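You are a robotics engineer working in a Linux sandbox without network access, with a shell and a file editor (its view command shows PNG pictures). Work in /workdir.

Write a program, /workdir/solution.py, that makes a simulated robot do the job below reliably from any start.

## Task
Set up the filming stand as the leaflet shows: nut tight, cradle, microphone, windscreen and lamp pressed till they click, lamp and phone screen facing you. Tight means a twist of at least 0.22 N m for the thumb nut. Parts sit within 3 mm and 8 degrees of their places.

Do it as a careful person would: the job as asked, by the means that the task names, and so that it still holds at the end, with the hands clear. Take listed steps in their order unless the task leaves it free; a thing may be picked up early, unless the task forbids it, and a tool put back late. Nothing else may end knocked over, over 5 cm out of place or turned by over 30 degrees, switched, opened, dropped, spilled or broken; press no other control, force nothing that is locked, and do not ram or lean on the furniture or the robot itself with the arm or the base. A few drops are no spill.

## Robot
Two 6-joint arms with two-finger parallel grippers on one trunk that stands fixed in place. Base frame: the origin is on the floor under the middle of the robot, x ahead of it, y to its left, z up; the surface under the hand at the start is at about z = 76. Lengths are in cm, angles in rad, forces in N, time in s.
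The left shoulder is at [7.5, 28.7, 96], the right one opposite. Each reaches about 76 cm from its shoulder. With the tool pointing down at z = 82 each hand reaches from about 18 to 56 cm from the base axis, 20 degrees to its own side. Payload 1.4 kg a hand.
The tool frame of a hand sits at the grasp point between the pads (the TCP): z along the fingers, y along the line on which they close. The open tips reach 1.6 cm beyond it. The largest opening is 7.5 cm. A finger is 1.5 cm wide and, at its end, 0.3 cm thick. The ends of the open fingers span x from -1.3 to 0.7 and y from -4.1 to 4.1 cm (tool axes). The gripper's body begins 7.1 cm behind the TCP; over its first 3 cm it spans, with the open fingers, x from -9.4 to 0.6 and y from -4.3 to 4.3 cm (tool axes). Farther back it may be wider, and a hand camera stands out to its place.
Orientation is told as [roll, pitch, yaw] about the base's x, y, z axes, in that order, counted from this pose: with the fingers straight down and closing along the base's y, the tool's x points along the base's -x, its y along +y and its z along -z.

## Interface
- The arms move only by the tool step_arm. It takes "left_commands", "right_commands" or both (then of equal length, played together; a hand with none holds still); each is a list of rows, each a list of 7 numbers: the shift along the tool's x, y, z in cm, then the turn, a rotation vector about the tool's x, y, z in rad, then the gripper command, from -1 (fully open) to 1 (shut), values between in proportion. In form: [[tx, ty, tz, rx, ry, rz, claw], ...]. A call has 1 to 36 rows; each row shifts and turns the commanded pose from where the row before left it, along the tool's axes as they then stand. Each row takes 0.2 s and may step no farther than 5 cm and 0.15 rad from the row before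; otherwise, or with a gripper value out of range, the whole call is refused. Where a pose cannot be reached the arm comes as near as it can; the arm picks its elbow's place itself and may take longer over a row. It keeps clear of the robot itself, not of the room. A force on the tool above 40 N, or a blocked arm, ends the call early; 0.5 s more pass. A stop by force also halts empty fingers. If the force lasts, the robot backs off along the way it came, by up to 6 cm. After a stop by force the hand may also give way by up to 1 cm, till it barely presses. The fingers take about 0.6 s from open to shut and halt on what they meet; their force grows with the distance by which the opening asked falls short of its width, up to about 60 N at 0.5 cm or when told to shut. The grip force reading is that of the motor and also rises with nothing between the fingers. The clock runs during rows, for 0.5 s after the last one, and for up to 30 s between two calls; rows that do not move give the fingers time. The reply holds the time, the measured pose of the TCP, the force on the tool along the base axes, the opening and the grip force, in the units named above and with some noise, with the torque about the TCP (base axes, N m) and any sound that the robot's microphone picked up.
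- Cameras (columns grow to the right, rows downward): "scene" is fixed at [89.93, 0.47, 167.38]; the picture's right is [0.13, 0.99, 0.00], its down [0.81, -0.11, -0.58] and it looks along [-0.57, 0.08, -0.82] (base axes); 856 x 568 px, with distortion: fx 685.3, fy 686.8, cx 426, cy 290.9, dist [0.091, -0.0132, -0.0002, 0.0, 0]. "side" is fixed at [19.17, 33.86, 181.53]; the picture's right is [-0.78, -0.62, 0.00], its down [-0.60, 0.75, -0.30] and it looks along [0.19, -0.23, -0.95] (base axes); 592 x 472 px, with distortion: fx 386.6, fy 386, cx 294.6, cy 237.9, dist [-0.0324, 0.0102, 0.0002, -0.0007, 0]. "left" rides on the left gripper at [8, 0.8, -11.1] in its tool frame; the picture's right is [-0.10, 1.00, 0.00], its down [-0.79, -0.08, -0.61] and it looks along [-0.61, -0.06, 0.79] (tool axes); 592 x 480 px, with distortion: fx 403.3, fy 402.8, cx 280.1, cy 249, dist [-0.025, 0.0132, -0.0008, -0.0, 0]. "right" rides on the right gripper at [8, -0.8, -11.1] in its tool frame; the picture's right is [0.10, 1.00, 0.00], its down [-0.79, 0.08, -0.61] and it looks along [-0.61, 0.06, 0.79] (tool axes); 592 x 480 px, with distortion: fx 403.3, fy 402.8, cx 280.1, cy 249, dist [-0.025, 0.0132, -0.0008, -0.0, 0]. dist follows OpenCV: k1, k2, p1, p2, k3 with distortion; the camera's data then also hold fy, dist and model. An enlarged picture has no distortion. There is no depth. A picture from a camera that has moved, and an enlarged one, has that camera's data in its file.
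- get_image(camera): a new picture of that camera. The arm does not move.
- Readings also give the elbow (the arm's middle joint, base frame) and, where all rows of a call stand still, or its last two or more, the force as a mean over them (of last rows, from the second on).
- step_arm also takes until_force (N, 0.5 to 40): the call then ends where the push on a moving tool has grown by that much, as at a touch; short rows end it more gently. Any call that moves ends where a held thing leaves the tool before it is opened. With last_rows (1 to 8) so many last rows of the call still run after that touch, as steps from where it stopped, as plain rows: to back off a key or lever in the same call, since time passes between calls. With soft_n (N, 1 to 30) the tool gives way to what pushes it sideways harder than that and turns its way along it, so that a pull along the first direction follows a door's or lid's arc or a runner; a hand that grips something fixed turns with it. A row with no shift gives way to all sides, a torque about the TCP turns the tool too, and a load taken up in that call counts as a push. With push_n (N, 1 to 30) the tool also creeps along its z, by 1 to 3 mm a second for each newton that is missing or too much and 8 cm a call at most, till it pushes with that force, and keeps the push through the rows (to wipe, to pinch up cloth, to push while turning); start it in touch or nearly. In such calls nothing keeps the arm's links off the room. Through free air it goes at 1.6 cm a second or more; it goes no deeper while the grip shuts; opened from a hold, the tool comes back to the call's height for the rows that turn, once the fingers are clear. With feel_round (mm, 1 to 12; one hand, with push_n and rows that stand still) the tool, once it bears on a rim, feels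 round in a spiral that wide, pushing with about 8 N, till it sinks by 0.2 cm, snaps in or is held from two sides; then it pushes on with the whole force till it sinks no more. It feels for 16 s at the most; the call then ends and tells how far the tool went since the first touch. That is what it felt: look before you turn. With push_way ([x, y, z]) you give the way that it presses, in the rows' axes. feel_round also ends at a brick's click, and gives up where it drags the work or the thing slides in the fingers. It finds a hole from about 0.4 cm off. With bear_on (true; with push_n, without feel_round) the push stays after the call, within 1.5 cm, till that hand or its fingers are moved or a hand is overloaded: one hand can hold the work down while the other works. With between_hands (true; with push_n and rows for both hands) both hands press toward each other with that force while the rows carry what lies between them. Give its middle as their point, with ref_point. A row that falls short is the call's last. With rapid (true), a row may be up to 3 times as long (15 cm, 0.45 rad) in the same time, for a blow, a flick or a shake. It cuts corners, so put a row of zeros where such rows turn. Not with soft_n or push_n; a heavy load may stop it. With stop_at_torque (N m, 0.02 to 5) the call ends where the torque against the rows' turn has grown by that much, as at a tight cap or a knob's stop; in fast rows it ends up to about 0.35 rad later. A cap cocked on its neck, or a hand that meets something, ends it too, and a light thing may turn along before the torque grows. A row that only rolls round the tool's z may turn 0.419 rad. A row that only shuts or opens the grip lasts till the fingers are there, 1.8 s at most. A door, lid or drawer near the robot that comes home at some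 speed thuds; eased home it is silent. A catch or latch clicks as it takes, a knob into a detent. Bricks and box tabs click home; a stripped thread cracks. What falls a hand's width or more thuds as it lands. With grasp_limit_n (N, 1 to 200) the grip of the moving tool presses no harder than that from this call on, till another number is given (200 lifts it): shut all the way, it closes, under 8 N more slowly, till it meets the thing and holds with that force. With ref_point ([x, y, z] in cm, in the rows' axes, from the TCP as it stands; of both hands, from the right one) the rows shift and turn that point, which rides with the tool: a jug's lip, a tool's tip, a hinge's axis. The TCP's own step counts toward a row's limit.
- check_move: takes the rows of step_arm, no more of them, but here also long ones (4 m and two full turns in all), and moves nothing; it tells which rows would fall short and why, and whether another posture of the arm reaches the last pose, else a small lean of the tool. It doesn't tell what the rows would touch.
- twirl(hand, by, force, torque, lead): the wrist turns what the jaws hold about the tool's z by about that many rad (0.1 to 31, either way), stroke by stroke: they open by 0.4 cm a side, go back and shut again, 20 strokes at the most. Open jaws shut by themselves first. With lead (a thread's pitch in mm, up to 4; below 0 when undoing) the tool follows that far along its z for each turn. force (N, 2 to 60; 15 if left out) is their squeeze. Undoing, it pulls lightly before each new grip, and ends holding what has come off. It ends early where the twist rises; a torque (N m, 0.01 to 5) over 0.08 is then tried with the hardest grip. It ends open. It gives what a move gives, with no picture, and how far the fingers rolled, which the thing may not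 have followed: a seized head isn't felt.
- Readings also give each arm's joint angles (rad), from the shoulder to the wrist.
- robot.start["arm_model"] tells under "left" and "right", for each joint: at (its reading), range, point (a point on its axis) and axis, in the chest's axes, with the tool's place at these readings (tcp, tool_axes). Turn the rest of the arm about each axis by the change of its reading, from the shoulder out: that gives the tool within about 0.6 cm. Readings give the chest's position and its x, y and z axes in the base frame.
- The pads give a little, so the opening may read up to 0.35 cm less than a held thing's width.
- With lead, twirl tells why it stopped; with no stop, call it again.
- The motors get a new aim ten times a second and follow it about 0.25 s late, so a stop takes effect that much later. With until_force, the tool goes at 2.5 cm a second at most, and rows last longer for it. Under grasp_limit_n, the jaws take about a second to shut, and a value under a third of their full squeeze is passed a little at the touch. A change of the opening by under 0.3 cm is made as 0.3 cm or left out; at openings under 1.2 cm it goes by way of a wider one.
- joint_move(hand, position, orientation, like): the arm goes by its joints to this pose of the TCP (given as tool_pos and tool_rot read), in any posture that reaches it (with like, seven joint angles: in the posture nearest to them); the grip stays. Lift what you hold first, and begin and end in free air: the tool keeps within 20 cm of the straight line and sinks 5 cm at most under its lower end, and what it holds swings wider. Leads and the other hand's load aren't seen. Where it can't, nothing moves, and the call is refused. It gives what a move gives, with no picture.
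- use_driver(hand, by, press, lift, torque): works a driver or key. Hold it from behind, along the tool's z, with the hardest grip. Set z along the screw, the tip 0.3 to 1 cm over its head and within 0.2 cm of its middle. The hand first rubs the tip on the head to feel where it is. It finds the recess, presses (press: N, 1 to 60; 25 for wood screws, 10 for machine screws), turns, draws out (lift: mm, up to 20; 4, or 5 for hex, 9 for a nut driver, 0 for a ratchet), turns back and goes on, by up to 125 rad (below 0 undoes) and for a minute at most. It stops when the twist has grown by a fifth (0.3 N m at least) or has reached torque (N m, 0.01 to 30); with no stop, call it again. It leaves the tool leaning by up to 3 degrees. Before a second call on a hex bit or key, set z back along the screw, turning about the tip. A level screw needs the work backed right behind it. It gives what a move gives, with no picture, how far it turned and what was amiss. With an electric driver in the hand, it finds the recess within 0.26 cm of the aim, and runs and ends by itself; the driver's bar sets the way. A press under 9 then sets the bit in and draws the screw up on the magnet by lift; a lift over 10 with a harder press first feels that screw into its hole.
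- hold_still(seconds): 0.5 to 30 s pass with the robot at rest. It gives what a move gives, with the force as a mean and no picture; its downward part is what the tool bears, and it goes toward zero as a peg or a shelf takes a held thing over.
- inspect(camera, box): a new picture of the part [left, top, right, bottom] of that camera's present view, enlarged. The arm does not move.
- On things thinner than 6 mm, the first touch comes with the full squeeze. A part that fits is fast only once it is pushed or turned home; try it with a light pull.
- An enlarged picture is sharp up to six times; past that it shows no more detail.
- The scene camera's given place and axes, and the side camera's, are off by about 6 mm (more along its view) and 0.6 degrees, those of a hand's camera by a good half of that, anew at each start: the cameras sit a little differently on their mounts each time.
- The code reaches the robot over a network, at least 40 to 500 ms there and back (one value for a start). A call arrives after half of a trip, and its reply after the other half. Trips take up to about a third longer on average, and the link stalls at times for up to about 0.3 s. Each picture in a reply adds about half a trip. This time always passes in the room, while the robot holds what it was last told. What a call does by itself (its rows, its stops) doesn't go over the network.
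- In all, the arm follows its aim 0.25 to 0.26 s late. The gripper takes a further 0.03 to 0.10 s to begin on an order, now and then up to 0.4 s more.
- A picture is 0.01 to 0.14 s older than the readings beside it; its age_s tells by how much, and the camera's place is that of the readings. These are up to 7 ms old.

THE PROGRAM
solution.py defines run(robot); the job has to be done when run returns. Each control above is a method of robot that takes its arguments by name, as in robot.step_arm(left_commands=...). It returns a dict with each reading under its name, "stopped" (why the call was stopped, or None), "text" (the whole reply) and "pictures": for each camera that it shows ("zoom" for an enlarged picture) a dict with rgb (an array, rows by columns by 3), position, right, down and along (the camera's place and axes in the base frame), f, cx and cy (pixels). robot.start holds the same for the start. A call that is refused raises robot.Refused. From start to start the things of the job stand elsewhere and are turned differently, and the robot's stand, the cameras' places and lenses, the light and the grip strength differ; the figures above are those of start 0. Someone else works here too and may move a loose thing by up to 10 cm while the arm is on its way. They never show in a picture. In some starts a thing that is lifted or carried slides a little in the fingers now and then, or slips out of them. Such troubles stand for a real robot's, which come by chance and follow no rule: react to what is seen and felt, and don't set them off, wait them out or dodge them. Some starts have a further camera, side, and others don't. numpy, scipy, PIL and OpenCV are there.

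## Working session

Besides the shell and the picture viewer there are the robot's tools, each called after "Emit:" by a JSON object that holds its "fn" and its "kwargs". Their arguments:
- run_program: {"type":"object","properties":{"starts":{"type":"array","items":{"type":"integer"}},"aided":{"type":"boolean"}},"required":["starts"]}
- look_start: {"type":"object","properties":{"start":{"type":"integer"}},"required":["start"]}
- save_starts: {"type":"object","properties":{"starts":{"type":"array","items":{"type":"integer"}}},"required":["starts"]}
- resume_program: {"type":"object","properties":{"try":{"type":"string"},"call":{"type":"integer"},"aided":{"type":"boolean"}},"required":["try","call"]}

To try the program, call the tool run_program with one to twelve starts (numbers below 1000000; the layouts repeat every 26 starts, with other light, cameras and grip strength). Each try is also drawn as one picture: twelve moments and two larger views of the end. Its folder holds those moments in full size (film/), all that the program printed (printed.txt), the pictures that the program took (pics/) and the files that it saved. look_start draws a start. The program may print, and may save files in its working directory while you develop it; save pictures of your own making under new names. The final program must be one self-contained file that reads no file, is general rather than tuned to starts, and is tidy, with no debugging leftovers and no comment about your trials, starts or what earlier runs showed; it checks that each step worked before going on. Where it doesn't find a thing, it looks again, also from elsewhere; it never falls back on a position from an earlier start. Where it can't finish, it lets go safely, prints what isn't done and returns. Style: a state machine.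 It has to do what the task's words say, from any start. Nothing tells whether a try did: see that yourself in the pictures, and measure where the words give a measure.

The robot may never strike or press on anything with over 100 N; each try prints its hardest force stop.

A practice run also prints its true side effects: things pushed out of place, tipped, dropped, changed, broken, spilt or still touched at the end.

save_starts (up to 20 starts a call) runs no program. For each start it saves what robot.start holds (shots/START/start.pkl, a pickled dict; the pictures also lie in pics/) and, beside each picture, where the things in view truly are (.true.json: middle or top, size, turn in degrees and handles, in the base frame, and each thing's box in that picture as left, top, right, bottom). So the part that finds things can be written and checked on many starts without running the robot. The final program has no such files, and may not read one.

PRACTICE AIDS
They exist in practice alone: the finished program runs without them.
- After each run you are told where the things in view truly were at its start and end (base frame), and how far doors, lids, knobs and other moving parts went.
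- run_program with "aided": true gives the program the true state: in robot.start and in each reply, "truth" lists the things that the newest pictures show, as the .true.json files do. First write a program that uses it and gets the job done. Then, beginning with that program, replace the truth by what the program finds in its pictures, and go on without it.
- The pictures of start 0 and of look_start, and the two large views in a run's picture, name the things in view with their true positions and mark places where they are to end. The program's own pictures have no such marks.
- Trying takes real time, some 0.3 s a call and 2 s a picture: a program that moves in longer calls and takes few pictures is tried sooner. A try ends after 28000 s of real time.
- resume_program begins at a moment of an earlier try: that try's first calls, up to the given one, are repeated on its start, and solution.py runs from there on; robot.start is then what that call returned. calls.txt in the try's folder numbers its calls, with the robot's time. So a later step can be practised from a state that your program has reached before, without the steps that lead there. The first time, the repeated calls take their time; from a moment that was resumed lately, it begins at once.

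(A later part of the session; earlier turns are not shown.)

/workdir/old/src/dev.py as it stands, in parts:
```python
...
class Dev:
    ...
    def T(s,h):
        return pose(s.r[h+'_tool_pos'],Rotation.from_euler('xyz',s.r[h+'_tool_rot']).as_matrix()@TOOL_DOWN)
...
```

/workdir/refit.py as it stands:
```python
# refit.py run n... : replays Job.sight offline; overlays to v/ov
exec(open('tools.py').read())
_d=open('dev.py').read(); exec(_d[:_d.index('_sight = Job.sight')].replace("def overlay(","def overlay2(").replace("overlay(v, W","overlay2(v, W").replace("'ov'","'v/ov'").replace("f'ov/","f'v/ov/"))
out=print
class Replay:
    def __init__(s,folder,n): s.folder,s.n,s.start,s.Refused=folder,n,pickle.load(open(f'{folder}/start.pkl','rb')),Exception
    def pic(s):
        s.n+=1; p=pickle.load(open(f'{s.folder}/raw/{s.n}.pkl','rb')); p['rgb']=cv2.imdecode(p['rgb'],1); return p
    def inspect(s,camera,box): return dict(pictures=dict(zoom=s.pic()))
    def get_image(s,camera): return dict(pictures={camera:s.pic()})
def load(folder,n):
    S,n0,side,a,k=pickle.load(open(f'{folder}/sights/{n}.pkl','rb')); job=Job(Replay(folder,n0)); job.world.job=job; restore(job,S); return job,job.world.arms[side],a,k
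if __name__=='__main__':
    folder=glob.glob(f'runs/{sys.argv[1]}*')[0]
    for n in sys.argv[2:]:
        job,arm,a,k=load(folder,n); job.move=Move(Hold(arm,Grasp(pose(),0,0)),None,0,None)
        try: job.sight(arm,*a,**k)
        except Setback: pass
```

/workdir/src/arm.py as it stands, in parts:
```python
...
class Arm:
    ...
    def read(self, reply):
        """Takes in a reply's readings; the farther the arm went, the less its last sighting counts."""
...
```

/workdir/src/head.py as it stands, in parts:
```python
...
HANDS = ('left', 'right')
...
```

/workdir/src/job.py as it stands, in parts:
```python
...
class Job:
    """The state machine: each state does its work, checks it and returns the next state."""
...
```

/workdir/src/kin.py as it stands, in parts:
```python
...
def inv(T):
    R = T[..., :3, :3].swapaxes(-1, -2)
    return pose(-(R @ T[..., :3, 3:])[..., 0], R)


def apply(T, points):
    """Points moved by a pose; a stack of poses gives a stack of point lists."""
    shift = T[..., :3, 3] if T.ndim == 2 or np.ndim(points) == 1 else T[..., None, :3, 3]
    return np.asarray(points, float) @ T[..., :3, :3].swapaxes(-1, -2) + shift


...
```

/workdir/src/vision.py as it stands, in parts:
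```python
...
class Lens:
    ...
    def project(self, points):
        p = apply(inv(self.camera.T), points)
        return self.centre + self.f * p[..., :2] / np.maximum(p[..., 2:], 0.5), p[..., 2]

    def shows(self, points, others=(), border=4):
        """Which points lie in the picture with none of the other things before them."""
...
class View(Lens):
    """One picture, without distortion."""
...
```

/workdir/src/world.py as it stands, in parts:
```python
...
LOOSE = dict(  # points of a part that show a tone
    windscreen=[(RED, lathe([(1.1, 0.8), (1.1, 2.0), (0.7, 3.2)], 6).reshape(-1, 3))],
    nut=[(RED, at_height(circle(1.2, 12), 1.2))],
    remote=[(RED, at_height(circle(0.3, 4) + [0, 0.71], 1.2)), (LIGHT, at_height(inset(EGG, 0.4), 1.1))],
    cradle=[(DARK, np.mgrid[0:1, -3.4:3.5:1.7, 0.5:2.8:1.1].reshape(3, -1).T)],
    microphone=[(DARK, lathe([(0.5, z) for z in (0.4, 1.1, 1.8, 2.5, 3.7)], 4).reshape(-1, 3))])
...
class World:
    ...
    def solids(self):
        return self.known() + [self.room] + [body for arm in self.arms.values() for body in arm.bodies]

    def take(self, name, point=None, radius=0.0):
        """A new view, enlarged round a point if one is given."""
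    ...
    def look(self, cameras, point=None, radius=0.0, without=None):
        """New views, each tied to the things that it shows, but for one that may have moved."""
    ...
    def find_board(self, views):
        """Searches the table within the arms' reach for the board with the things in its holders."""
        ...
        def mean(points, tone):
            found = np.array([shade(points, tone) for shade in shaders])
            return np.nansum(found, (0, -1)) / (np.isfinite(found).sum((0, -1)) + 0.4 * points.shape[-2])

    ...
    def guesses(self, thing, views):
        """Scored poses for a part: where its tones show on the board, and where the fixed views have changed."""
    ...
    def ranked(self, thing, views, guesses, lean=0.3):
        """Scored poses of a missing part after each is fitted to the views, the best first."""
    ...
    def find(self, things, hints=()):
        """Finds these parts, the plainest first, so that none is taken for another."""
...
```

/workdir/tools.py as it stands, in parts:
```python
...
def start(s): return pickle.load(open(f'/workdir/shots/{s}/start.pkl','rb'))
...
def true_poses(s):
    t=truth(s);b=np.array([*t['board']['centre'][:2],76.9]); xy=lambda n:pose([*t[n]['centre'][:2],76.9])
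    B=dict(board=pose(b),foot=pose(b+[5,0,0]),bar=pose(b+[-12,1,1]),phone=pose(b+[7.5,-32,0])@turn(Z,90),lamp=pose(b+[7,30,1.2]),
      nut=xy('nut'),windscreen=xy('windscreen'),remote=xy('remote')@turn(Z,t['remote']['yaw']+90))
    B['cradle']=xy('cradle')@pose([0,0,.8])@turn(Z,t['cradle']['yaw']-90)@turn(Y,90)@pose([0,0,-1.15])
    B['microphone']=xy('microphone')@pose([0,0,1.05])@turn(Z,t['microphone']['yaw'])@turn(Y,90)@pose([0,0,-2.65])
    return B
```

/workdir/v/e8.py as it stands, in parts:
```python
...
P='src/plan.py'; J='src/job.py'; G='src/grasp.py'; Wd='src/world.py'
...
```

```bash
cd /workdir && cat dev.py off.py; cat lg.sh; ls shots | head -40; ls shots/5 shots/5/pics
```

```text
# ================================================================ development only
import os, pickle, time, traceback, sys, glob
np.set_printoptions(precision=2, suppress=True, linewidth=200)
import ctypes, resource
cv2.setNumThreads(1)
    for _n in ('openblas_set_num_threads', 'openblas_set_num_threads64_', 'scipy_openblas_set_num_threads', 'scipy_openblas_set_num_threads64_'):
        try: getattr(ctypes.CDLL(_l), _n)(1)
        except AttributeError: pass
CFG = dict(stop_at=None, resume=None, state=None, overlays=True)
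_t0 = time.time(); _log = None
def out(*a):
    global _log
    if _log is None: _log = open('log.txt', 'w')
    print(*a, file=_log, flush=True)
class Spy:
    def __init__(s, robot): s.r = robot; s.start = robot.start; s.Refused = robot.Refused; s.n = 0; s.last = robot.start; s.hist = []
    def __getattr__(s, k):
        f = getattr(s.r, k)
        def call(**kw):
            r = f(**kw); s.n += 1
            if 'clock' in r: s.last = r
            if k in ('inspect', 'get_image'):
                p = dict(next(iter(r['pictures'].values()))); p['rgb'] = cv2.imencode('.png', p['rgb'])[1]; os.makedirs('raw', exist_ok=True); pickle.dump(p, open(f'raw/{s.n}.pkl', 'wb'))
            for l in r['text'].split('\n') if k not in ('inspect', 'get_image') else ():
                if l.strip() and l.split(':')[0] not in s.start and 'joints allow' not in l and 'mean force' not in l or l.startswith('stopped'): out('   >>', s.n, l[:400])
            return r
        return call
def overlay(view, bodies, others, flip):
    im = (255 * (np.clip(view.rgb, 0, 255) / 255) ** 0.7).astype(np.uint8)[:, :, ::-1].copy()
    for b in bodies:
        o = Outline(view, b, others, 5.0)
        if len(o) < 2: continue
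        o.place().candidates(4); g, t = o.misfit(1.8)
        for p, tt in zip(o.uv, t):
            u, v = np.round(p).astype(int); im[v:v + 2, u:u + 2] = (0, 255, 0) if tt > .35 else (255, 0, 255)
    return cv2.rotate(im, cv2.ROTATE_180) if flip else im
def rel(A, B):
    E = inv(A) @ B; return f"{(E[:3,3]*10).round(1)}mm {np.degrees(rotvec(E[:3,:3])).round(1)}"
def hl(T):
    z = T[:3, 2]; return f"{T[:3,3].round(1)} h{np.degrees(np.arctan2(z[1],z[0])):.0f} l{np.degrees(np.arccos(np.clip(-z[2],-1,1))):.0f}"
def snapshot(job):
    W = job.world; F = W.belief.frames
    return dict(values=W.belief.values(), parents=[F.index(f.parent) if f.parent else None for f in F], cov=W.belief.covariance,
                missing=[t.name for t in W.missing], votes={t.name: v for t, v in W.votes.items()}, todo=[s.part + '_' * (s.on == 'board') for s in job.todo], shaded=[s.part for s in job.shaded],
                arms={h: {k: v for k, v in vars(a).items() if isinstance(v, (np.ndarray, float, int))} | dict(q=a.q) for h, a in W.arms.items()},
                extra={k: v for k, v in vars(job).items() if isinstance(v, (np.ndarray, float, int, bool, str))})
def restore(job, S):
    W = job.world; F = W.belief.frames
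    for f, p in zip(F, S['parents']): f.parent = None if p is None else F[p]
    for h, a in W.arms.items():
        d = dict(S['arms'][h]); a.flange.reading = d.pop('q'); vars(a).update(d)
    W.belief.set(S['values']); W.belief.covariance = S['cov']; W.missing = {W.things[n] for n in S['missing']}
    W.votes.update({W.things[n]: v for n, v in S.get('votes', {}).items()})
    by = {s.part: s for s in STEPS} | {s.part + '_': aside(s) for s in STEPS}; job.shaded = [by[n] for n in S.get('shaded', [])]; job.todo = [by[n] for n in S['todo']]; vars(job).update(S['extra'])
def patch(cls, name, after):
    f = getattr(cls, name)
    def g(self, *a, **k):
        r = f(self, *a, **k); after(self, r, *a, **k); return r
    setattr(cls, name, g)
def _learn(W, q, view, bodies, *a, **k):
    view.q = q
def _measure(W, q, thing, views, *a, **k):
    n = W.robot.n; J = W.job
    s = f"  {n} see {thing.name} {q[0]:.2f}{' TURNED' if q[1] else ''}{' v%.0f' % W.votes[thing] if thing.name in TWINS else ''} [" + ' '.join(f"{v.camera.name}:{getattr(v,'q',0):.2f}" for v in views) + ']'
    h = W.holder(thing)
    if h: s += f" inhand {rel(J.last_held,thing.value) if getattr(J,'last_held',None) is not None else ''}"; J.last_held = thing.value
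    else: J.last_held = None
    if J.todo and thing is J.thing:
        base = J.bearer(J.step); S = J.seats(J.step); S = S[np.argmin(angle_between(S, thing.T))]
        if J.step.seat is not None and length(thing.position - S[:3, 3]) < 9 and (h or thing.parent is not W.board):
            s += f" toseat {rel(S,thing.T)} sd {(W.belief.spread(thing,base,thing.position)*10).round(2)}"
        elif not h and J.move: s += f" togrip {rel(thing.T@J.move.hold.grasp.T,J.move.hold.arm.hand.T)}"
    out(s)
    if CFG['overlays']: dump(W, views, n)
def dump(W, views, n):
    os.makedirs('ov', exist_ok=True)
    for v in views:
        fingers = W.arms[v.camera.name].fingers if v.camera.name in HANDS else []
        cv2.imwrite(f'ov/{n:04d}_{v.camera.name}.jpg', overlay(v, W.known() + fingers, W.solids(), v.camera.name in HANDS), [1, 88])
def _settle(arm, ok, T, point=None, **k):
    local = np.zeros(3) if point is None else apply(inv(arm._from), point)
    out(f"  {arm.robot.n} settle {bool(ok)} in {arm.robot.n-arm._n0} err {((apply(arm.hand.T,local)-apply(T,local))*10).round(1)} {angle_between(T,arm.hand.T):.1f}deg margin {arm.chain.margin(arm.q):.2f}")
_s = Arm.settle
def _settle0(arm, *a, **k):
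    arm._n0, arm._from = arm.robot.n, arm.hand.T; return _s(arm, *a, **k)
Arm.settle = _settle0
patch(World, 'learn', _learn); patch(World, 'measure', _measure); patch(Arm, 'settle', _settle)
patch(Arm, 'grip', lambda a, r, w, f=None: out(f"  {a.robot.n} grip {a.side} {w:.1f} {f} -> {a.width} {a.robot.last[a.side+'_grasp_force']}") if f else None)
def _look(W, views, *a, **k): W.looked = getattr(W, 'looked', [])[-5:] + [(W.robot.n, views)] if W.missing else []
patch(World, 'look', _look)
def _closer(W, r, thing, results): out(f"  closer {thing.name} {[(round(float(s), 2), apply(T, thing.shape.middle).round().tolist()) for s, T in results[:4]]} -> {r[0]:.2f}")
patch(World, 'look_closer', _closer)
def _found(W, found, things, *a):
    out('  find', *[f"{t.name[:3]} {r[0][0]:.2f} {apply(r[0][1], t.shape.middle).round(1)} up{r[0][1][2,:3].round(1)}" for t, r in found.items()])
    for n, views in W.looked: dump(W, views, n)
    W.looked = []
patch(World, 'find', _found)
def _route(R, m):
    s, T = '  route', R.thing.T
    while m:
        s += f" {m.hold.arm.side[0].upper()}{m.hold.grasp.width:.1f}{m.hold.grasp.T[:3,3].round(1)} {hl(T@m.hold.grasp.T)} > {hl(m.goal@m.hold.grasp.T)}{' ^' if m.aloft else ' _' if m.onward else ''}"; T = m.goal; m = m.onward
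    out(s, f'cost {R.cheapest()[1]:.1f}')
patch(Route, 'solve', _route)
_sight = Job.sight
def _sight0(job, arm, *a, **k):
    os.makedirs('sights', exist_ok=True); n = job.world.robot.n; S = snapshot(job); r = _sight(job, arm, *a, **k)
    pickle.dump((S, n, arm.side, a, k), open(f'sights/{job.world.robot.n}.pkl', 'wb')); return r
Job.sight = _sight0
def _follow(arm, r, path, load=None):
    J = arm.robot.job
    held = [t for t in J.world.things.values() if t.parent is arm.hand]
    if held: arm_c, arm.centre = arm.centre, apply(held[0].value, held[0].shape.middle)
    with open('lags.pkl', 'ab') as f: pickle.dump(dict(n=arm.robot.n, side=arm.side, held=held[0].name if held else None, loaded=load is not None, before=arm._before, q=arm.q, target=np.array(path)[-3:], cmd=arm.chain.inverse(arm.aim), droop=arm.droop(arm.q), lag=arm.lag.copy(), F=arm.force, M=arm.torque), f)
    if held: arm.centre = arm_c
    if load is not None and J.todo:
        out(f"    {arm.robot.n} push rows {len(path)} F {arm.force} M {arm.torque} w {arm.width} off {(J.offset()*10).round(1)}")
_f = Arm.follow
def _follow0(arm, *a, **k):
    arm._before = arm.q; return _f(arm, *a, **k)
Arm.follow = _follow0
patch(Arm, 'follow', _follow)
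class Halt(BaseException): pass
def traced(name):
    f = getattr(Job, name)
    def g(job):
        spy = job.world.robot; part = job.todo[0].part if job.todo else '-'
        out(f"== {spy.n} {part} {name} clock {spy.last['clock']:.0f} real {time.time()-_t0:.0f} cpu {time.process_time():.0f} mem {resource.getrusage(0).ru_maxrss//1024}")
        os.makedirs('ck', exist_ok=True); pickle.dump(snapshot(job), open(f'ck/{spy.n}.pkl', 'wb'))
        if CFG['stop_at'] == (part, name): raise Halt
        try: return f(job)
        except Setback as e: out('  !! SETBACK', e); raise
    setattr(Job, name, g)
def run(robot):
    for name in 'survey plan search pick set_down hand_over seat press tighten release check recover finish give_up clear_way mend'.split():
        if hasattr(Job, name): traced(name)
    spy = Spy(robot)
    try:
        if CFG['resume']:
            folder, n = CFG['resume']; spy.start = pickle.load(open(f'{folder}/start.pkl', 'rb')); spy.n = n
        pickle.dump(spy.start, open('start.pkl', 'wb'))
        job = Job(spy); job.world.job = spy.job = job
        if CFG['resume']:
            restore(job, pickle.load(open(f'{folder}/ck/{n}.pkl', 'rb')))
            if 'clock' not in spy.last: spy.last = dict(clock=0)
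            if CFG['state'] not in (None, 'plan') and CFG.get('replan', True): job.plan()
        if 'experiment' in globals(): experiment(job, spy)
        else: job.run(getattr(job, CFG['state'] or ('plan' if CFG['resume'] else 'survey')))
    except Halt: out('halted')
    except Exception: out(traceback.format_exc())
    out(f"== {spy.n} end clock {spy.last['clock']:.0f} real {time.time()-_t0:.0f} cpu {time.process_time():.0f} mem {resource.getrusage(0).ru_maxrss//1024}")
# helpers: job at a checkpoint, offline
exec(open('refit.py').read().split("if __name__")[0])
def at(run,n):
    folder=glob.glob(f'runs/{run}')[0]; job=Job(Replay(folder,n)); job.world.job=job; restore(job,pickle.load(open(f'{folder}/ck/{n}.pkl','rb'))); return job
def who(W,arm,q,width=None):
    held=[t for t in W.known() if t.parent is arm.hand]; bodies=arm.placed(q[None],arm.width if width is None else width)
    bodies+=[(t.shape,bodies[0][1]@t.value,0.) for t in held]; o=W.other(arm); res=[]
    obs=list(zip([t.name for t in W.known()+[W.room] if t not in held]+['trunk'],W.obstacles(held)))+[('other',x) for x in o.obstacles(o.q,o.width)]
    for bn,b in zip('palm f1 f2 upper fore housing load'.split(),bodies):
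        for on,ob in obs:
            g=clearance([b],[ob],2.3)[0]
            if g<2.2: res.append((round(g,2),bn,on))
    return sorted(res)
#!/bin/bash
# lg.sh run [from] [to] : compact log
f=$(ls -d /workdir/runs/$1*/ | head -1)log.txt
sed 's/ sd \[.*//; s/\[\([a-z]*:[0-9.]* *\)*\] //; s/  */ /g; s/\[ /[/g' $f | sed -n "${2:-1},${3:-999}p" | cut -c1-${W:-200}
0
1
10
11
12
13
14
15
16
17
18
19
2
20
21
22
23
24
25
3
4
5
6
7
8
9
shots/5:
pics
start.pkl

shots/5/pics:
000_left.json
000_left.png
000_left.true.json
000_right.json
000_right.png
000_right.true.json
000_scene.json
000_scene.png
000_scene.true.json
000_side.json
000_side.png
000_side.true.json
```

```bash
cd /workdir && cat > v/e1.py <<'E'
exec(open('off.py').read())
for s,n in ((5,'remote'),(14,'microphone'),(21,'microphone')):
    r=Replay(f'shots/{s}',s); job=Job(r); W=job.world; W.job=job; pictures=r.start['pictures']; P=true_poses(s)
    W.take=lambda name,*a: View(pictures[name], W.lenses[name].camera)
    W.find_board([W.take(name) for name in W.fixed + list(HANDS)])
    t=W.things[n]; pts=apply(W.board.T@inv(P['board'])@P[n], t.shape.cloud)
    print(s,n,P[n][:3,3].round(1),{k:round(float(l.shows(pts,W.solids()).mean()),2) for k,l in W.lenses.items()})
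E
PYTHONPATH=. python3 v/e1.py; cat refit.py | head -40
```

```text
# refit.py run n... : replays Job.sight offline; overlays to v/ov
exec(open('tools.py').read())
_d=open('dev.py').read(); exec(_d[:_d.index('_sight = Job.sight')].replace("def overlay(","def overlay2(").replace("overlay(v, W","overlay2(v, W").replace("'ov'","'v/ov'").replace("f'ov/","f'v/ov/"))
out=print
class Replay:
    def __init__(s,folder,n): s.folder,s.n,s.start,s.Refused=folder,n,pickle.load(open(f'{folder}/start.pkl','rb')),Exception
    def pic(s):
        s.n+=1; p=pickle.load(open(f'{s.folder}/raw/{s.n}.pkl','rb')); p['rgb']=cv2.imdecode(p['rgb'],1); return p
    def inspect(s,camera,box): return dict(pictures=dict(zoom=s.pic()))
    def get_image(s,camera): return dict(pictures={camera:s.pic()})
def load(folder,n):
    S,n0,side,a,k=pickle.load(open(f'{folder}/sights/{n}.pkl','rb')); job=Job(Replay(folder,n0)); job.world.job=job; restore(job,S); return job,job.world.arms[side],a,k
if __name__=='__main__':
    folder=glob.glob(f'runs/{sys.argv[1]}*')[0]
    for n in sys.argv[2:]:
        job,arm,a,k=load(folder,n); job.move=Move(Hold(arm,Grasp(pose(),0,0)),None,0,None)
        try: job.sight(arm,*a,**k)
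        except Setback: passTraceback (most recent call last):
  File "/workdir/v/e1.py", line 1, in <module>
    exec(open('off.py').read())
    ~~~~^^^^^^^^^^^^^^^^^^^^^^^
  File "<string>", line 2, in <module>
  File "<string>", line 2, in <module>
  File "<string>", line 4, in <module>
  File "src/head.py", line 13, in <module>
    import cv2
ModuleNotFoundError: No module named 'cv2'
```

```bash
cd /workdir && echo "PP=$PYTHONPATH"; python3 v/e1.py
```

```text
5 remote [ 45.3 -23.3  76.9] {'left': 0.0, 'right': 0.53, 'scene': 0.0, 'side': 0.07}
14 microphone [49.  17.2 78. ] {'left': 0.61, 'right': 0.44, 'scene': 0.9, 'side': 0.89}
21 microphone [53.4 31.1 78. ] {'left': 0.69, 'right': 0.0, 'scene': 1.0, 'side': 1.0}
```

```bash
cd /workdir && cat > v/e1.py <<'E'
exec(open('off.py').read())
ims=[]
for s,n in ((14,'microphone'),(21,'microphone')):
    r=Replay(f'shots/{s}',s); job=Job(r); W=job.world; W.job=job; pictures=r.start['pictures']; P=true_poses(s)
    W.take=lambda name,*a: View(pictures[name], W.lenses[name].camera)
    W.find_board([W.take(name) for name in W.fixed + list(HANDS)])
    t=W.things[n]; T=W.board.T@inv(P['board'])@P[n]; m=apply(T,t.shape.middle)
    views=W.look(W.lenses)
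    print(s,'true',m.round(1))
    G=W.guesses(t,views); print([(round(float(a),2),apply(b,t.shape.middle).round(1).tolist()) for a,b in G])
    R=W.ranked(t,views,G+[(1,T)]); print([(round(float(a),2),apply(b,t.shape.middle).round(1).tolist()) for a,b in R])
    for v in views:
        if v.camera.name=='right': continue
        uv=v.project(m)[0].round().astype(int); im=cv2.getRectSubPix(v.rgb.astype(np.uint8),(70,70),tuple(map(float,uv)))
        ims.append(cv2.resize(im,(350,350),interpolation=cv2.INTER_CUBIC)[:,:,::-1])
cv2.imwrite('v/m.png',np.vstack([np.hstack(ims[:3]),np.hstack(ims[3:])]))
E
python3 v/e1.py
```

```text
14 true [51.3 15.8 77.8]
[(0.74, [37.6, -23.6, 77.8]), (0.72, [37.8, -22.9, 77.8]), (0.66, [51.8, 16.6, 77.9]), (0.65, [40.1, -22.8, 77.8]), (0.62, [41.0, -21.7, 77.8]), (0.6, [42.8, -21.8, 77.8])]
[(0.31, [51.3, 16.7, 77.9]), (0.23, [37.5, -23.0, 77.8]), (0.2, [51.2, 16.1, 77.8]), (0.19, [37.4, -23.6, 77.8]), (0.19, [42.9, -22.1, 77.8]), (0.14, [41.2, -21.6, 77.8]), (0.13, [40.3, -23.0, 77.8]), (0.0, [52.2, 0.4, 79.5])]
21 true [50.3 31.1 77.8]
[(0.74, [42.6, -19.2, 77.8]), (0.74, [42.0, -18.7, 77.8]), (0.7, [52.4, 31.3, 77.8]), (0.67, [43.2, -13.3, 77.8]), (0.67, [41.4, -15.9, 77.8]), (0.67, [42.6, -13.8, 77.8])]
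[(0.57, [50.4, 31.1, 77.8]), (0.27, [52.0, 31.5, 77.8]), (0.27, [40.8, -16.3, 77.8]), (0.24, [42.7, -19.5, 77.8]), (0.21, [42.1, -13.4, 77.8]), (0.19, [42.0, -18.6, 77.8]), (0.19, [43.5, -13.1, 77.8]), (0.0, [51.6, 5.0, 79.4])]
```

View /workdir/v/m.png

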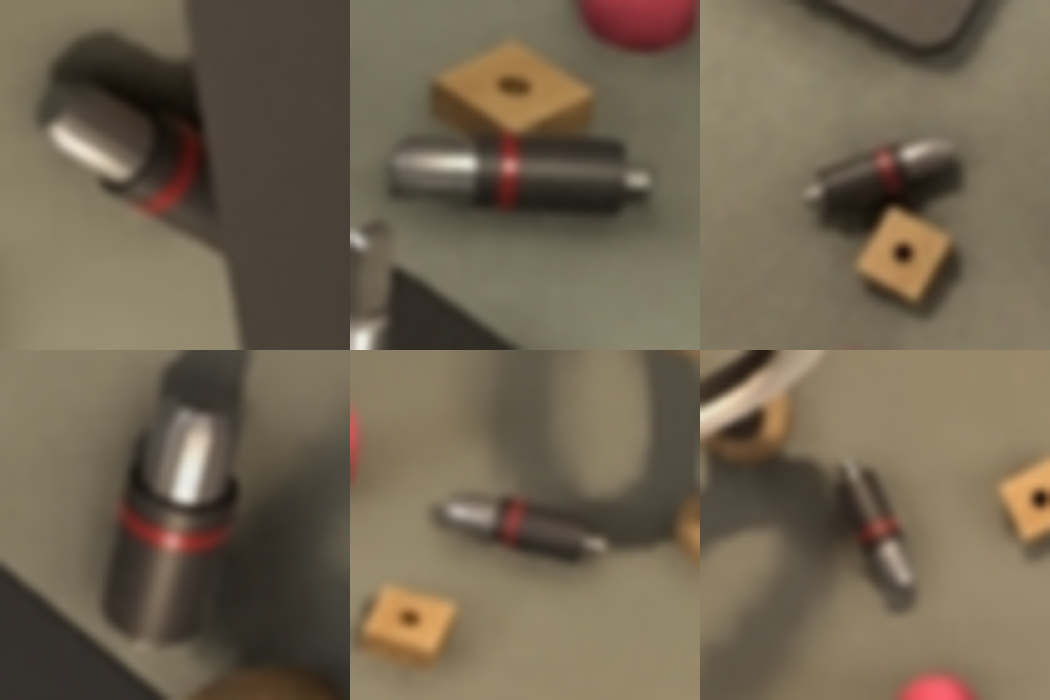

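```bash
cd /workdir && cat > v/e1.py <<'E'
exec(open('off.py').read())
for s,n in ((14,'microphone'),(21,'microphone')):
    r=Replay(f'shots/{s}',s); job=Job(r); W=job.world; W.job=job; pictures=r.start['pictures']; P=true_poses(s)
    W.take=lambda name,*a: View(pictures[name], W.lenses[name].camera)
    W.find_board([W.take(name) for name in W.fixed + list(HANDS)]); dump=lambda *a:0
    f=W.ranked
    def g(t,v,G,*a):
        R=f(t,v,G,*a)
        if t.name==n: print('   ',a,[(round(float(a),2),apply(b,t.shape.middle).round(1).tolist()[:2],int(np.degrees(np.arctan2(b[1,2],b[0,2])))) for a,b in R[:7]])
        return R
    W.ranked=g
    F=W.find([W.things[n] for n in LOOSE])
E
python3 v/e1.py; cat src/vision.py
```

```text
    () [(0.31, [51.3, 16.7], -79), (0.23, [37.5, -23.0], 89), (0.19, [37.4, -23.6], -106), (0.19, [42.9, -22.1], -77), (0.14, [41.2, -21.6], 75), (0.13, [40.3, -23.0], -42), (0.0, [52.2, 0.4], -134)]
    (4.0,) [(0.37, [51.0, 17.6], 98), (0.33, [51.2, 16.7], -81), (0.0, [42.8, -21.8], -75)]
    (6.0,) [(0.41, [51.0, 17.5], 95), (0.39, [51.1, 16.5], -84), (0.37, [51.0, 16.5], -89), (0.34, [51.0, 17.6], 97), (0.34, [50.9, 17.5], 101), (0.33, [50.8, 17.4], 96), (0.33, [51.2, 16.5], -84)]
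    (4.0,) [(0.3, [38.0, -22.2], 76), (0.28, [37.5, -22.9], 90), (0.23, [37.7, -24.3], -96), (0.23, [41.0, -22.1], 73), (0.19, [37.2, -23.9], -106), (0.17, [40.5, -23.4], -38), (0.16, [41.1, -23.0], -107)]
    (6.0,) [(0.42, [37.7, -24.1], -95), (0.4, [37.6, -24.2], -101), (0.39, [37.7, -24.2], -98), (0.31, [37.4, -22.8], 86), (0.29, [37.9, -22.1], 74), (0.29, [38.0, -22.2], 76), (0.28, [38.0, -22.9], 84)]
    (4.0,) [(0.21, [42.9, -22.2], -78), (0.2, [42.6, -20.9], 102), (0.0, [37.7, -24.3], -93)]
    (6.0,) [(0.36, [38.4, -24.2], -89), (0.34, [37.5, -24.2], -90), (0.33, [38.0, -24.4], -90), (0.32, [42.6, -21.0], 99), (0.28, [43.0, -22.2], -78), (0.28, [42.6, -21.0], 102), (0.24, [42.7, -22.3], -77)]
  closer microphone [(0.31, [51.0, 17.0, 78.0]), (0.23, [37.0, -23.0, 78.0]), (0.19, [37.0, -24.0, 78.0]), (0.19, [43.0, -22.0, 78.0])] -> 0.42
  find win 0.73 [47.  25.1 78.8] up[0. 0. 1.] nut 0.85 [ 51.2 -17.3  77.6] up[0. 0. 1.] rem 0.67 [ 50.3 -34.5  77.4] up[ 0. -0.  1.] cra 0.70 [ 40.4 -22.3  77.6] up[-1.  0.  0.] mic 0.42 [ 37.7 -24.1  77.1] up[-0.9 -0.  -0.4]
    () [(0.27, [52.0, 31.5], -72), (0.27, [40.8, -16.3], 85), (0.24, [42.7, -19.5], -13), (0.21, [42.1, -13.4], -166), (0.19, [42.0, -18.6], 147), (0.19, [43.5, -13.1], 32), (0.0, [51.6, 5.0], -5)]
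    (4.0,) [(0.29, [51.6, 32.7], 105), (0.24, [51.9, 31.4], -71), (0.0, [42.6, -13.8], -165)]
    (6.0,) [(0.33, [51.8, 31.6], -74), (0.31, [51.8, 31.4], -72), (0.31, [51.8, 31.5], -71), (0.29, [51.5, 32.7], 105), (0.28, [51.5, 32.7], 105), (0.28, [51.8, 31.4], -70), (0.26, [51.6, 32.6], 103)]
    (4.0,) [(0.32, [41.3, -19.4], 168), (0.29, [40.7, -17.1], -101), (0.28, [40.8, -16.3], 84), (0.28, [42.8, -19.5], -13), (0.26, [42.2, -13.3], -171), (0.23, [42.2, -18.4], 145), (0.21, [43.2, -19.3], -34)]
    (6.0,) [(0.33, [41.0, -16.6], 84), (0.32, [41.1, -16.8], -94), (0.31, [40.5, -17.5], -106), (0.31, [41.5, -19.1], 166), (0.31, [40.9, -16.4], 81), (0.31, [41.7, -19.1], 165), (0.3, [40.8, -16.4], 87)]
    (4.0,) [(0.26, [43.6, -13.3], 37), (0.19, [42.2, -14.3], -147), (0.0, [40.8, -16.3], 86)]
    (6.0,) [(0.35, [42.4, -14.3], -148), (0.34, [41.0, -16.1], 86), (0.29, [41.3, -16.1], 93), (0.29, [43.6, -13.2], 33), (0.29, [42.5, -14.1], -144), (0.28, [43.5, -13.5], 37), (0.26, [40.5, -15.9], 84)]
  closer microphone [(0.27, [52.0, 31.0, 78.0]), (0.27, [41.0, -16.0, 78.0]), (0.24, [43.0, -19.0, 78.0]), (0.21, [42.0, -13.0, 78.0])] -> 0.35
  find win 0.71 [40.3 31.9 78.8] up[-0. -0.  1.] nut 0.85 [ 56.5 -36.2  77.5] up[-0.  0.  1.] rem 0.70 [ 44.2 -32.9  77.3] up[-0.  0.  1.] cra 0.71 [ 42.5 -16.3  77.5] up[-1. -0. -0.] mic 0.35 [ 42.4 -14.3  77. ] up[-0.9 -0.3 -0.2]


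# ---------------------------------------------------------------- seeing

EDGE_NOISE, SLACKS = 1.2, (24, 14, 8, 4, 2)  # pixels
MODEL_FLAWS = np.array([0.025] * 3 + [0.004] * 3)  # cm and rad


def camera_pose(picture):
    u, _, vt = np.linalg.svd(np.c_[picture['right'], picture['down'], picture['along']])
    return pose(picture['position'], u @ vt)


class Lens:
    """The geometry of a picture from a camera frame."""

    def __init__(self, picture, camera):
        self.camera, self.f, self.size = camera, float(picture['f']), np.array(np.shape(picture['rgb'])[1::-1])
        self.centre = np.array([picture['cx'], picture['cy']], float) - 0.5

    def project(self, points):
        p = apply(inv(self.camera.T), points)
        return self.centre + self.f * p[..., :2] / np.maximum(p[..., 2:], 0.5), p[..., 2]

    def shows(self, points, others=(), border=4):
        """Which points lie in the picture with none of the other things before them."""
        uv, depth = self.project(points)
        shown = (depth > 3) & (uv > border).all(-1) & (uv < self.size - 1 - border).all(-1)
        for other in others:
            seen, back = np.flatnonzero(shown), inv(other.T)
            shown[seen] = ~other.shape.hides(apply(back, self.camera.position), apply(back, points[seen]), other.blur)
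        return shown


class View(Lens):
    """One picture, without distortion."""

    def __init__(self, picture, camera):
        super().__init__(picture, camera)
        rgb = np.asarray(picture['rgb'], np.uint8)
        if 'dist' in picture:
            lens = lambda fy: np.array([[self.f, 0, self.centre[0]], [0, fy, self.centre[1]], [0, 0, 1]])
            maps = cv2.initUndistortRectifyMap(lens(picture.get('fy', self.f)), np.array(picture['dist'], float), None,
                                               lens(self.f), tuple(map(int, self.size)), cv2.CV_32FC1)
            rgb = cv2.remap(rgb, *maps, cv2.INTER_CUBIC, borderMode=cv2.BORDER_REPLICATE)
        self.rgb = cv2.GaussianBlur(rgb.astype(np.float32), (0, 0), 0.7)
        self.maps = {}

    def colours(self, uv):
        flat = np.asarray(uv, np.float32).reshape(-1, uv.shape[-2], 2)
        return cv2.remap(self.rgb, flat, None, cv2.INTER_LINEAR, borderMode=cv2.BORDER_REPLICATE).reshape(*uv.shape[:-1], 3)

    def slopes(self):
        """The gradients of brightness and of redness, each with how much it counts."""
        log, slopes = np.log(cv2.GaussianBlur(self.rgb, (0, 0), 0.7) + 14), []
        for channel, faint in ((log.mean(2), 0.035), ((log[..., 0] - log[..., 1]) * 1.5, 0.05)):
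            size, angle = cv2.cartToPolar(*(cv2.Sobel(channel, cv2.CV_32F, *d) / 8 for d in ((1, 0), (0, 1))))
            slopes.append((np.uint8(angle * 40.7), np.uint8(255 * size ** 2 / (size ** 2 + faint ** 2))))
        return slopes

    def response(self, kind, direction):
        """For each slack, how well the pixels show an edge of this kind (0 any, 1 brighter, 2 redder) and direction."""
        if (kind, direction) not in self.maps:
            cosine = np.cos((np.arange(256) + 0.5) / 40.7 - direction * math.pi / 8)
            aligned = np.uint8(255 * (np.maximum(cosine, 0) if kind else cosine) ** 6)
            sharp = np.maximum.reduce([cv2.multiply(cv2.LUT(angle, aligned), size, scale=1 / 255)
                                       for angle, size in (self.slopes[kind - 1:kind] if kind else self.slopes)])
            self.maps[kind, direction] = maps = {}
            for slack in SLACKS:
                wide = cv2.dilate(sharp, np.ones((slack + 1, slack + 1), np.uint8))
                maps[slack] = cv2.GaussianBlur(cv2.resize(wide, None, fx=2 / slack, fy=2 / slack, interpolation=cv2.INTER_AREA), (0, 0), 1)
        return self.maps[kind, direction]


class Outline:
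    """The points of a thing's edges that a view should show."""

    def __init__(self, view, body, others=(), spacing=7.0, border=4):
        self.view, self.body, shape = view, body, body.shape
        eye = apply(inv(body.T), view.camera.position)
        facing = np.einsum('nkc,nc->nk', shape.normals, unit(eye - shape.ends.mean(1)))
        front = facing > 0
        contour = front[:, 0] != front[:, 1]
        keep = np.flatnonzero(contour | (shape.drawn & (facing.min(1) > 0.1)))
        ends = apply(inv(view.camera.T) @ body.T, shape.ends[keep])
        depth = np.maximum(ends[..., 2].mean(1), 8)
        spans = view.f * length(np.cross(ends[:, 1] - ends[:, 0], unit(ends.mean(1)))) / depth + 1e-9
        total = np.r_[0, np.cumsum(spans)]
        marks = np.arange(spacing / 2, total[-1], spacing)
        k = np.searchsorted(total, marks) - 1
        a, b = shape.ends[keep[k], 0], shape.ends[keep[k], 1]
        points = a + (b - a) * ((marks - total[k]) / spans[k])[:, None]
        seen = np.flatnonzero(view.shows(apply(body.T, points), [o for o in others if o is not body], border))
        seen = seen[~shape.hides(eye, points[seen])]
        edge = keep[k[seen]]
        self.points, self.tangents = points[seen], unit(b - a)[seen]
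        contrast = (TONES[shape.tones[edge]] * (front[edge] * [1, -1])[..., None]).sum(1)
        self.kind = np.where(contrast[:, 1] != 0, 2, np.where(contrast[:, 0] != 0, 1, 0))
        self.sign = np.where(np.where(self.kind == 2, contrast[:, 1], contrast[:, 0]) < 0, -1.0, 1.0)
        self.weight = np.where(contour[edge] | (self.kind > 0), 1.0, 0.4)

    def __len__(self):
        return len(self.points)

    def place(self):
        """Pixels, edge normals (toward the brighter or redder side) and pixel motion for a twist of the thing."""
        world = apply(self.body.T, self.points)
        self.uv, depth = self.view.project(world)
        axes = self.view.camera.T[:3, :3].T
        slope = (self.uv - self.view.centre)[..., None] * axes[2]
        motion = (self.view.f * axes[:2] - slope) / np.maximum(depth, 0.5)[:, None, None]
        self.motion = np.concatenate([motion, -motion @ skew(world)], 2)
        along = unit(np.einsum('nij,nj->ni', motion, self.tangents @ self.body.T[:3, :3].T))
        self.normal = np.c_[along[:, 1], -along[:, 0]] * self.sign[:, None]
        return self

    def candidates(self, reach):
        """The strongest edges across each point: their pixels and strengths."""
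        across = np.arange(-reach - 2, reach + 3.0)
        along = np.array([-2.0, 0, 2])[:, None, None, None] * np.c_[-self.normal[:, 1], self.normal[:, 0]][:, None]
        colour = self.view.colours(self.uv[:, None] + across[:, None] * self.normal[:, None] + along).mean(0)
        step, level = colour[:, 2:] - colour[:, :-2], (colour[:, 2:] + colour[:, :-2]) / 2
        size, change = length(step), step / (level + 14)
        agrees = np.where(self.kind[:, None] == 2, change[..., 0] - change[..., 1], change.sum(2)) > 0
        contrast = length(change)[:, 1:-1]
        before, here, after = size[:, :-2], size[:, 1:-1], size[:, 2:]
        strength = contrast ** 2 / (contrast ** 2 + 0.11 ** 2) * ((here >= before) & (here > after) & (here > 3.5))
        strength *= np.where(agrees[:, 1:-1] | (self.kind[:, None] == 0), 1.0, np.where(self.kind == 1, 0.4, 0.1)[:, None])
        offset = across[2:-2] + 0.5 * (before - after) / np.minimum(before - 2 * here + after, -1e-6) * (strength > 0)
        best = np.argsort(-strength, 1)[:, :4]
        self.strengths = np.take_along_axis(strength, best, 1)
        self.found = self.uv[:, None] + np.take_along_axis(offset, best, 1)[..., None] * self.normal[:, None]
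        return self

    def misfit(self, tolerance):
        """Distance to the likeliest edge (pixels), and how far it is to be trusted."""
        gaps = ((self.found - self.uv[:, None]) * self.normal[:, None]).sum(2)
        trust = self.strengths / (1 + (gaps / tolerance) ** 2) ** 2
        rows, best = np.arange(len(gaps)), trust.argmax(1)
        return gaps[rows, best], trust[rows, best]


class Fit:
    """Changes the belief, within its doubts, till the things' edges lie on those in the views."""

    def __init__(self, belief, views, bodies, others=()):
        self.belief, self.home, self.others = belief, belief.values(), others
        self.pairs = [(v, b) for v in views for b in bodies if len(Outline(v, b, others, 9.0, -15)) > 2]
        doubts, ways = np.linalg.eigh(belief.covariance)
        root = ways * np.sqrt(np.maximum(doubts, 0))
        twists = [(b.jacobian() - v.camera.jacobian()) @ root for v, b in self.pairs]
        _, sizes, ways = np.linalg.svd(np.vstack([np.zeros((1, len(root))), *twists]), full_matrices=False)
        ways = ways[:max(1, (sizes > 1e-6).sum())].T
        self.root, self.twists = root @ ways, {pair: t @ ways for pair, t in zip(self.pairs, twists)}
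        self.state = np.zeros(ways.shape[1])
        self.quality, self.shares, self.evidence = 0.0, {}, {}

    def set(self, state):
        self.state = state
        self.belief.set(self.home, self.root @ state)

    def outlines(self, spacing, border=4):
        made = (Outline(view, body, self.others, spacing, border) for view, body in self.pairs)
        return [o.place() for o in made if len(o) > 1]

    def guesses(self, count):
        """Likely states from a random search that narrows step by step."""
        rng, parts, outlines = np.random.default_rng(0), [], self.outlines(7.0, -15)
        for o in outlines:
            pick = np.flatnonzero(rng.random(len(o)) < max(320 / sum(map(len, outlines)), 25 / len(o)))
            direction = np.round(np.arctan2(o.normal[:, 1], o.normal[:, 0]) * 8 / math.pi).astype(int)
            group = o.kind * 16 + direction % np.where(o.kind, 16, 8)
            parts.append((o.view, o.uv[pick], o.motion[pick] @ self.twists[o.view, o.body], group[pick], o.weight[pick]))
        if not parts:
            return []
        rows = np.vstack([part[2].reshape(-1, len(self.state)) for part in parts])
        spread, ways = np.linalg.eigh(rows.T @ rows / len(rows))
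        spread = np.sqrt(np.maximum(spread, 1e-9))
        if spread.max() < 1.5:
            return []
        spread, ways = spread[spread > 0.8], ways[:, spread > 0.8]
        states = np.vstack([0 * spread, 1.2 * rng.standard_normal((2500, len(spread)))])
        for slack in [s for s in SLACKS if s < max(0.7 * spread.max(), 5)]:
            scores = np.zeros(len(states))
            for view, uv, jacobian, groups, weight in parts:
                moved = (uv[..., None] + jacobian @ ways @ states.T + 0.5) / (slack // 2)
                for g in np.unique(groups):
                    image, k = view.response(g // 16, g % 16)[slack], groups == g
                    u, v = moved[k, 0].astype(int), moved[k, 1].astype(int)
                    inside = (u >= 0) & (v >= 0) & (u < image.shape[1]) & (v < image.shape[0])
                    scores += weight[k] @ np.where(inside, image[v * inside, u * inside], 50) / 255
            scores = scores / sum(part[4].sum() for part in parts) - 0.006 * (states ** 2).sum(1)
            order = np.argsort(-scores)[:400]
            pixels, free, kept = states[order] * spread, np.ones(len(order), bool), []
            while free.any() and len(kept) < 24:
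                kept.append(np.argmax(free))
                free &= length(pixels - pixels[kept[-1]]) > max(0.5 * slack, 2.5)
            best = states[order[kept]]
            jitter = rng.standard_normal((60, *best.shape)) * np.minimum(0.4 * slack / spread, 0.6)
            states = np.vstack([best, *(best + jitter * rng.uniform(0.3, 1.2, (60, 1, 1)))])
        return list(best[:count] @ ways.T)

    def refine(self, tolerances, spacing):
        """Robust least squares from the present state; gives the share of the edges that is borne out."""
        self.quality, self.shares = 0.0, {}
        for tolerance in tolerances:
            outlines = [o.candidates(int(2 * tolerance + 2)) for o in self.outlines(spacing)]
            for _ in range(3):
                information, pull, self.evidence = np.eye(len(self.state)), -self.state, {}
                for o in outlines:
                    (gaps, trust), twists = o.misfit(tolerance), self.twists[o.view, o.body]
                    rows = np.einsum('ni,nij->nj', o.normal, o.motion)
                    weighted = rows.T * trust * o.weight * spacing / 7 / (EDGE_NOISE * tolerance) ** 2
                    self.evidence[o] = weighted @ rows
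                    information, pull = information + twists.T @ self.evidence[o] @ twists, pull + twists.T @ weighted @ gaps
                self.set(self.state + np.linalg.solve(information, pull))
                outlines = [o.place() for o in outlines]
        for o in outlines:
            self.shares[o.body] = self.shares.get(o.body, 0) + np.array([o.misfit(1.8)[1] @ o.weight, o.weight.sum()])
        got, of = sum(self.shares.values(), np.zeros(2))
        self.quality = got / (of + 4)
        return self.quality

    def solve(self, count=3):
        """Searches, refines the best guesses and keeps the one that the views bear out best."""
        results = []
        for guess in [self.state, *self.guesses(count)]:
            self.set(guess)
            results.append((self.refine((3.5, 2.0, 1.3), 12.0) - 0.003 * self.state @ self.state, self.state))
        self.set(max(results, key=lambda r: r[0])[1])
        self.refine((1.6, 1.0), 6.0)
        return self

    def share(self, body):
        got, of = self.shares.get(body, (0, 0))
        return got / (of + 4)

    def support(self, body):
        """How many more of a thing's edge points are borne out than would be by chance."""
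        got, of = self.shares.get(body, (0, 0))
        return got - 0.3 * of

    def keep(self):
        """Lessens the belief's doubts by what the views told; no view of a thing is trusted beyond its model."""
        information = np.eye(len(self.state))
        for o, evidence in self.evidence.items():
            flaws, twists = adjoint(pose(apply(o.body.T, o.points.mean(0)))) * MODEL_FLAWS, self.twists[o.view, o.body]
            information += twists.T @ np.linalg.solve(np.eye(6) + evidence @ flaws @ flaws.T, evidence) @ twists
        self.belief.covariance -= self.root @ (np.eye(len(self.state)) - np.linalg.inv(information)) @ self.root.T

    def drop(self):
        self.belief.set(self.home)
```

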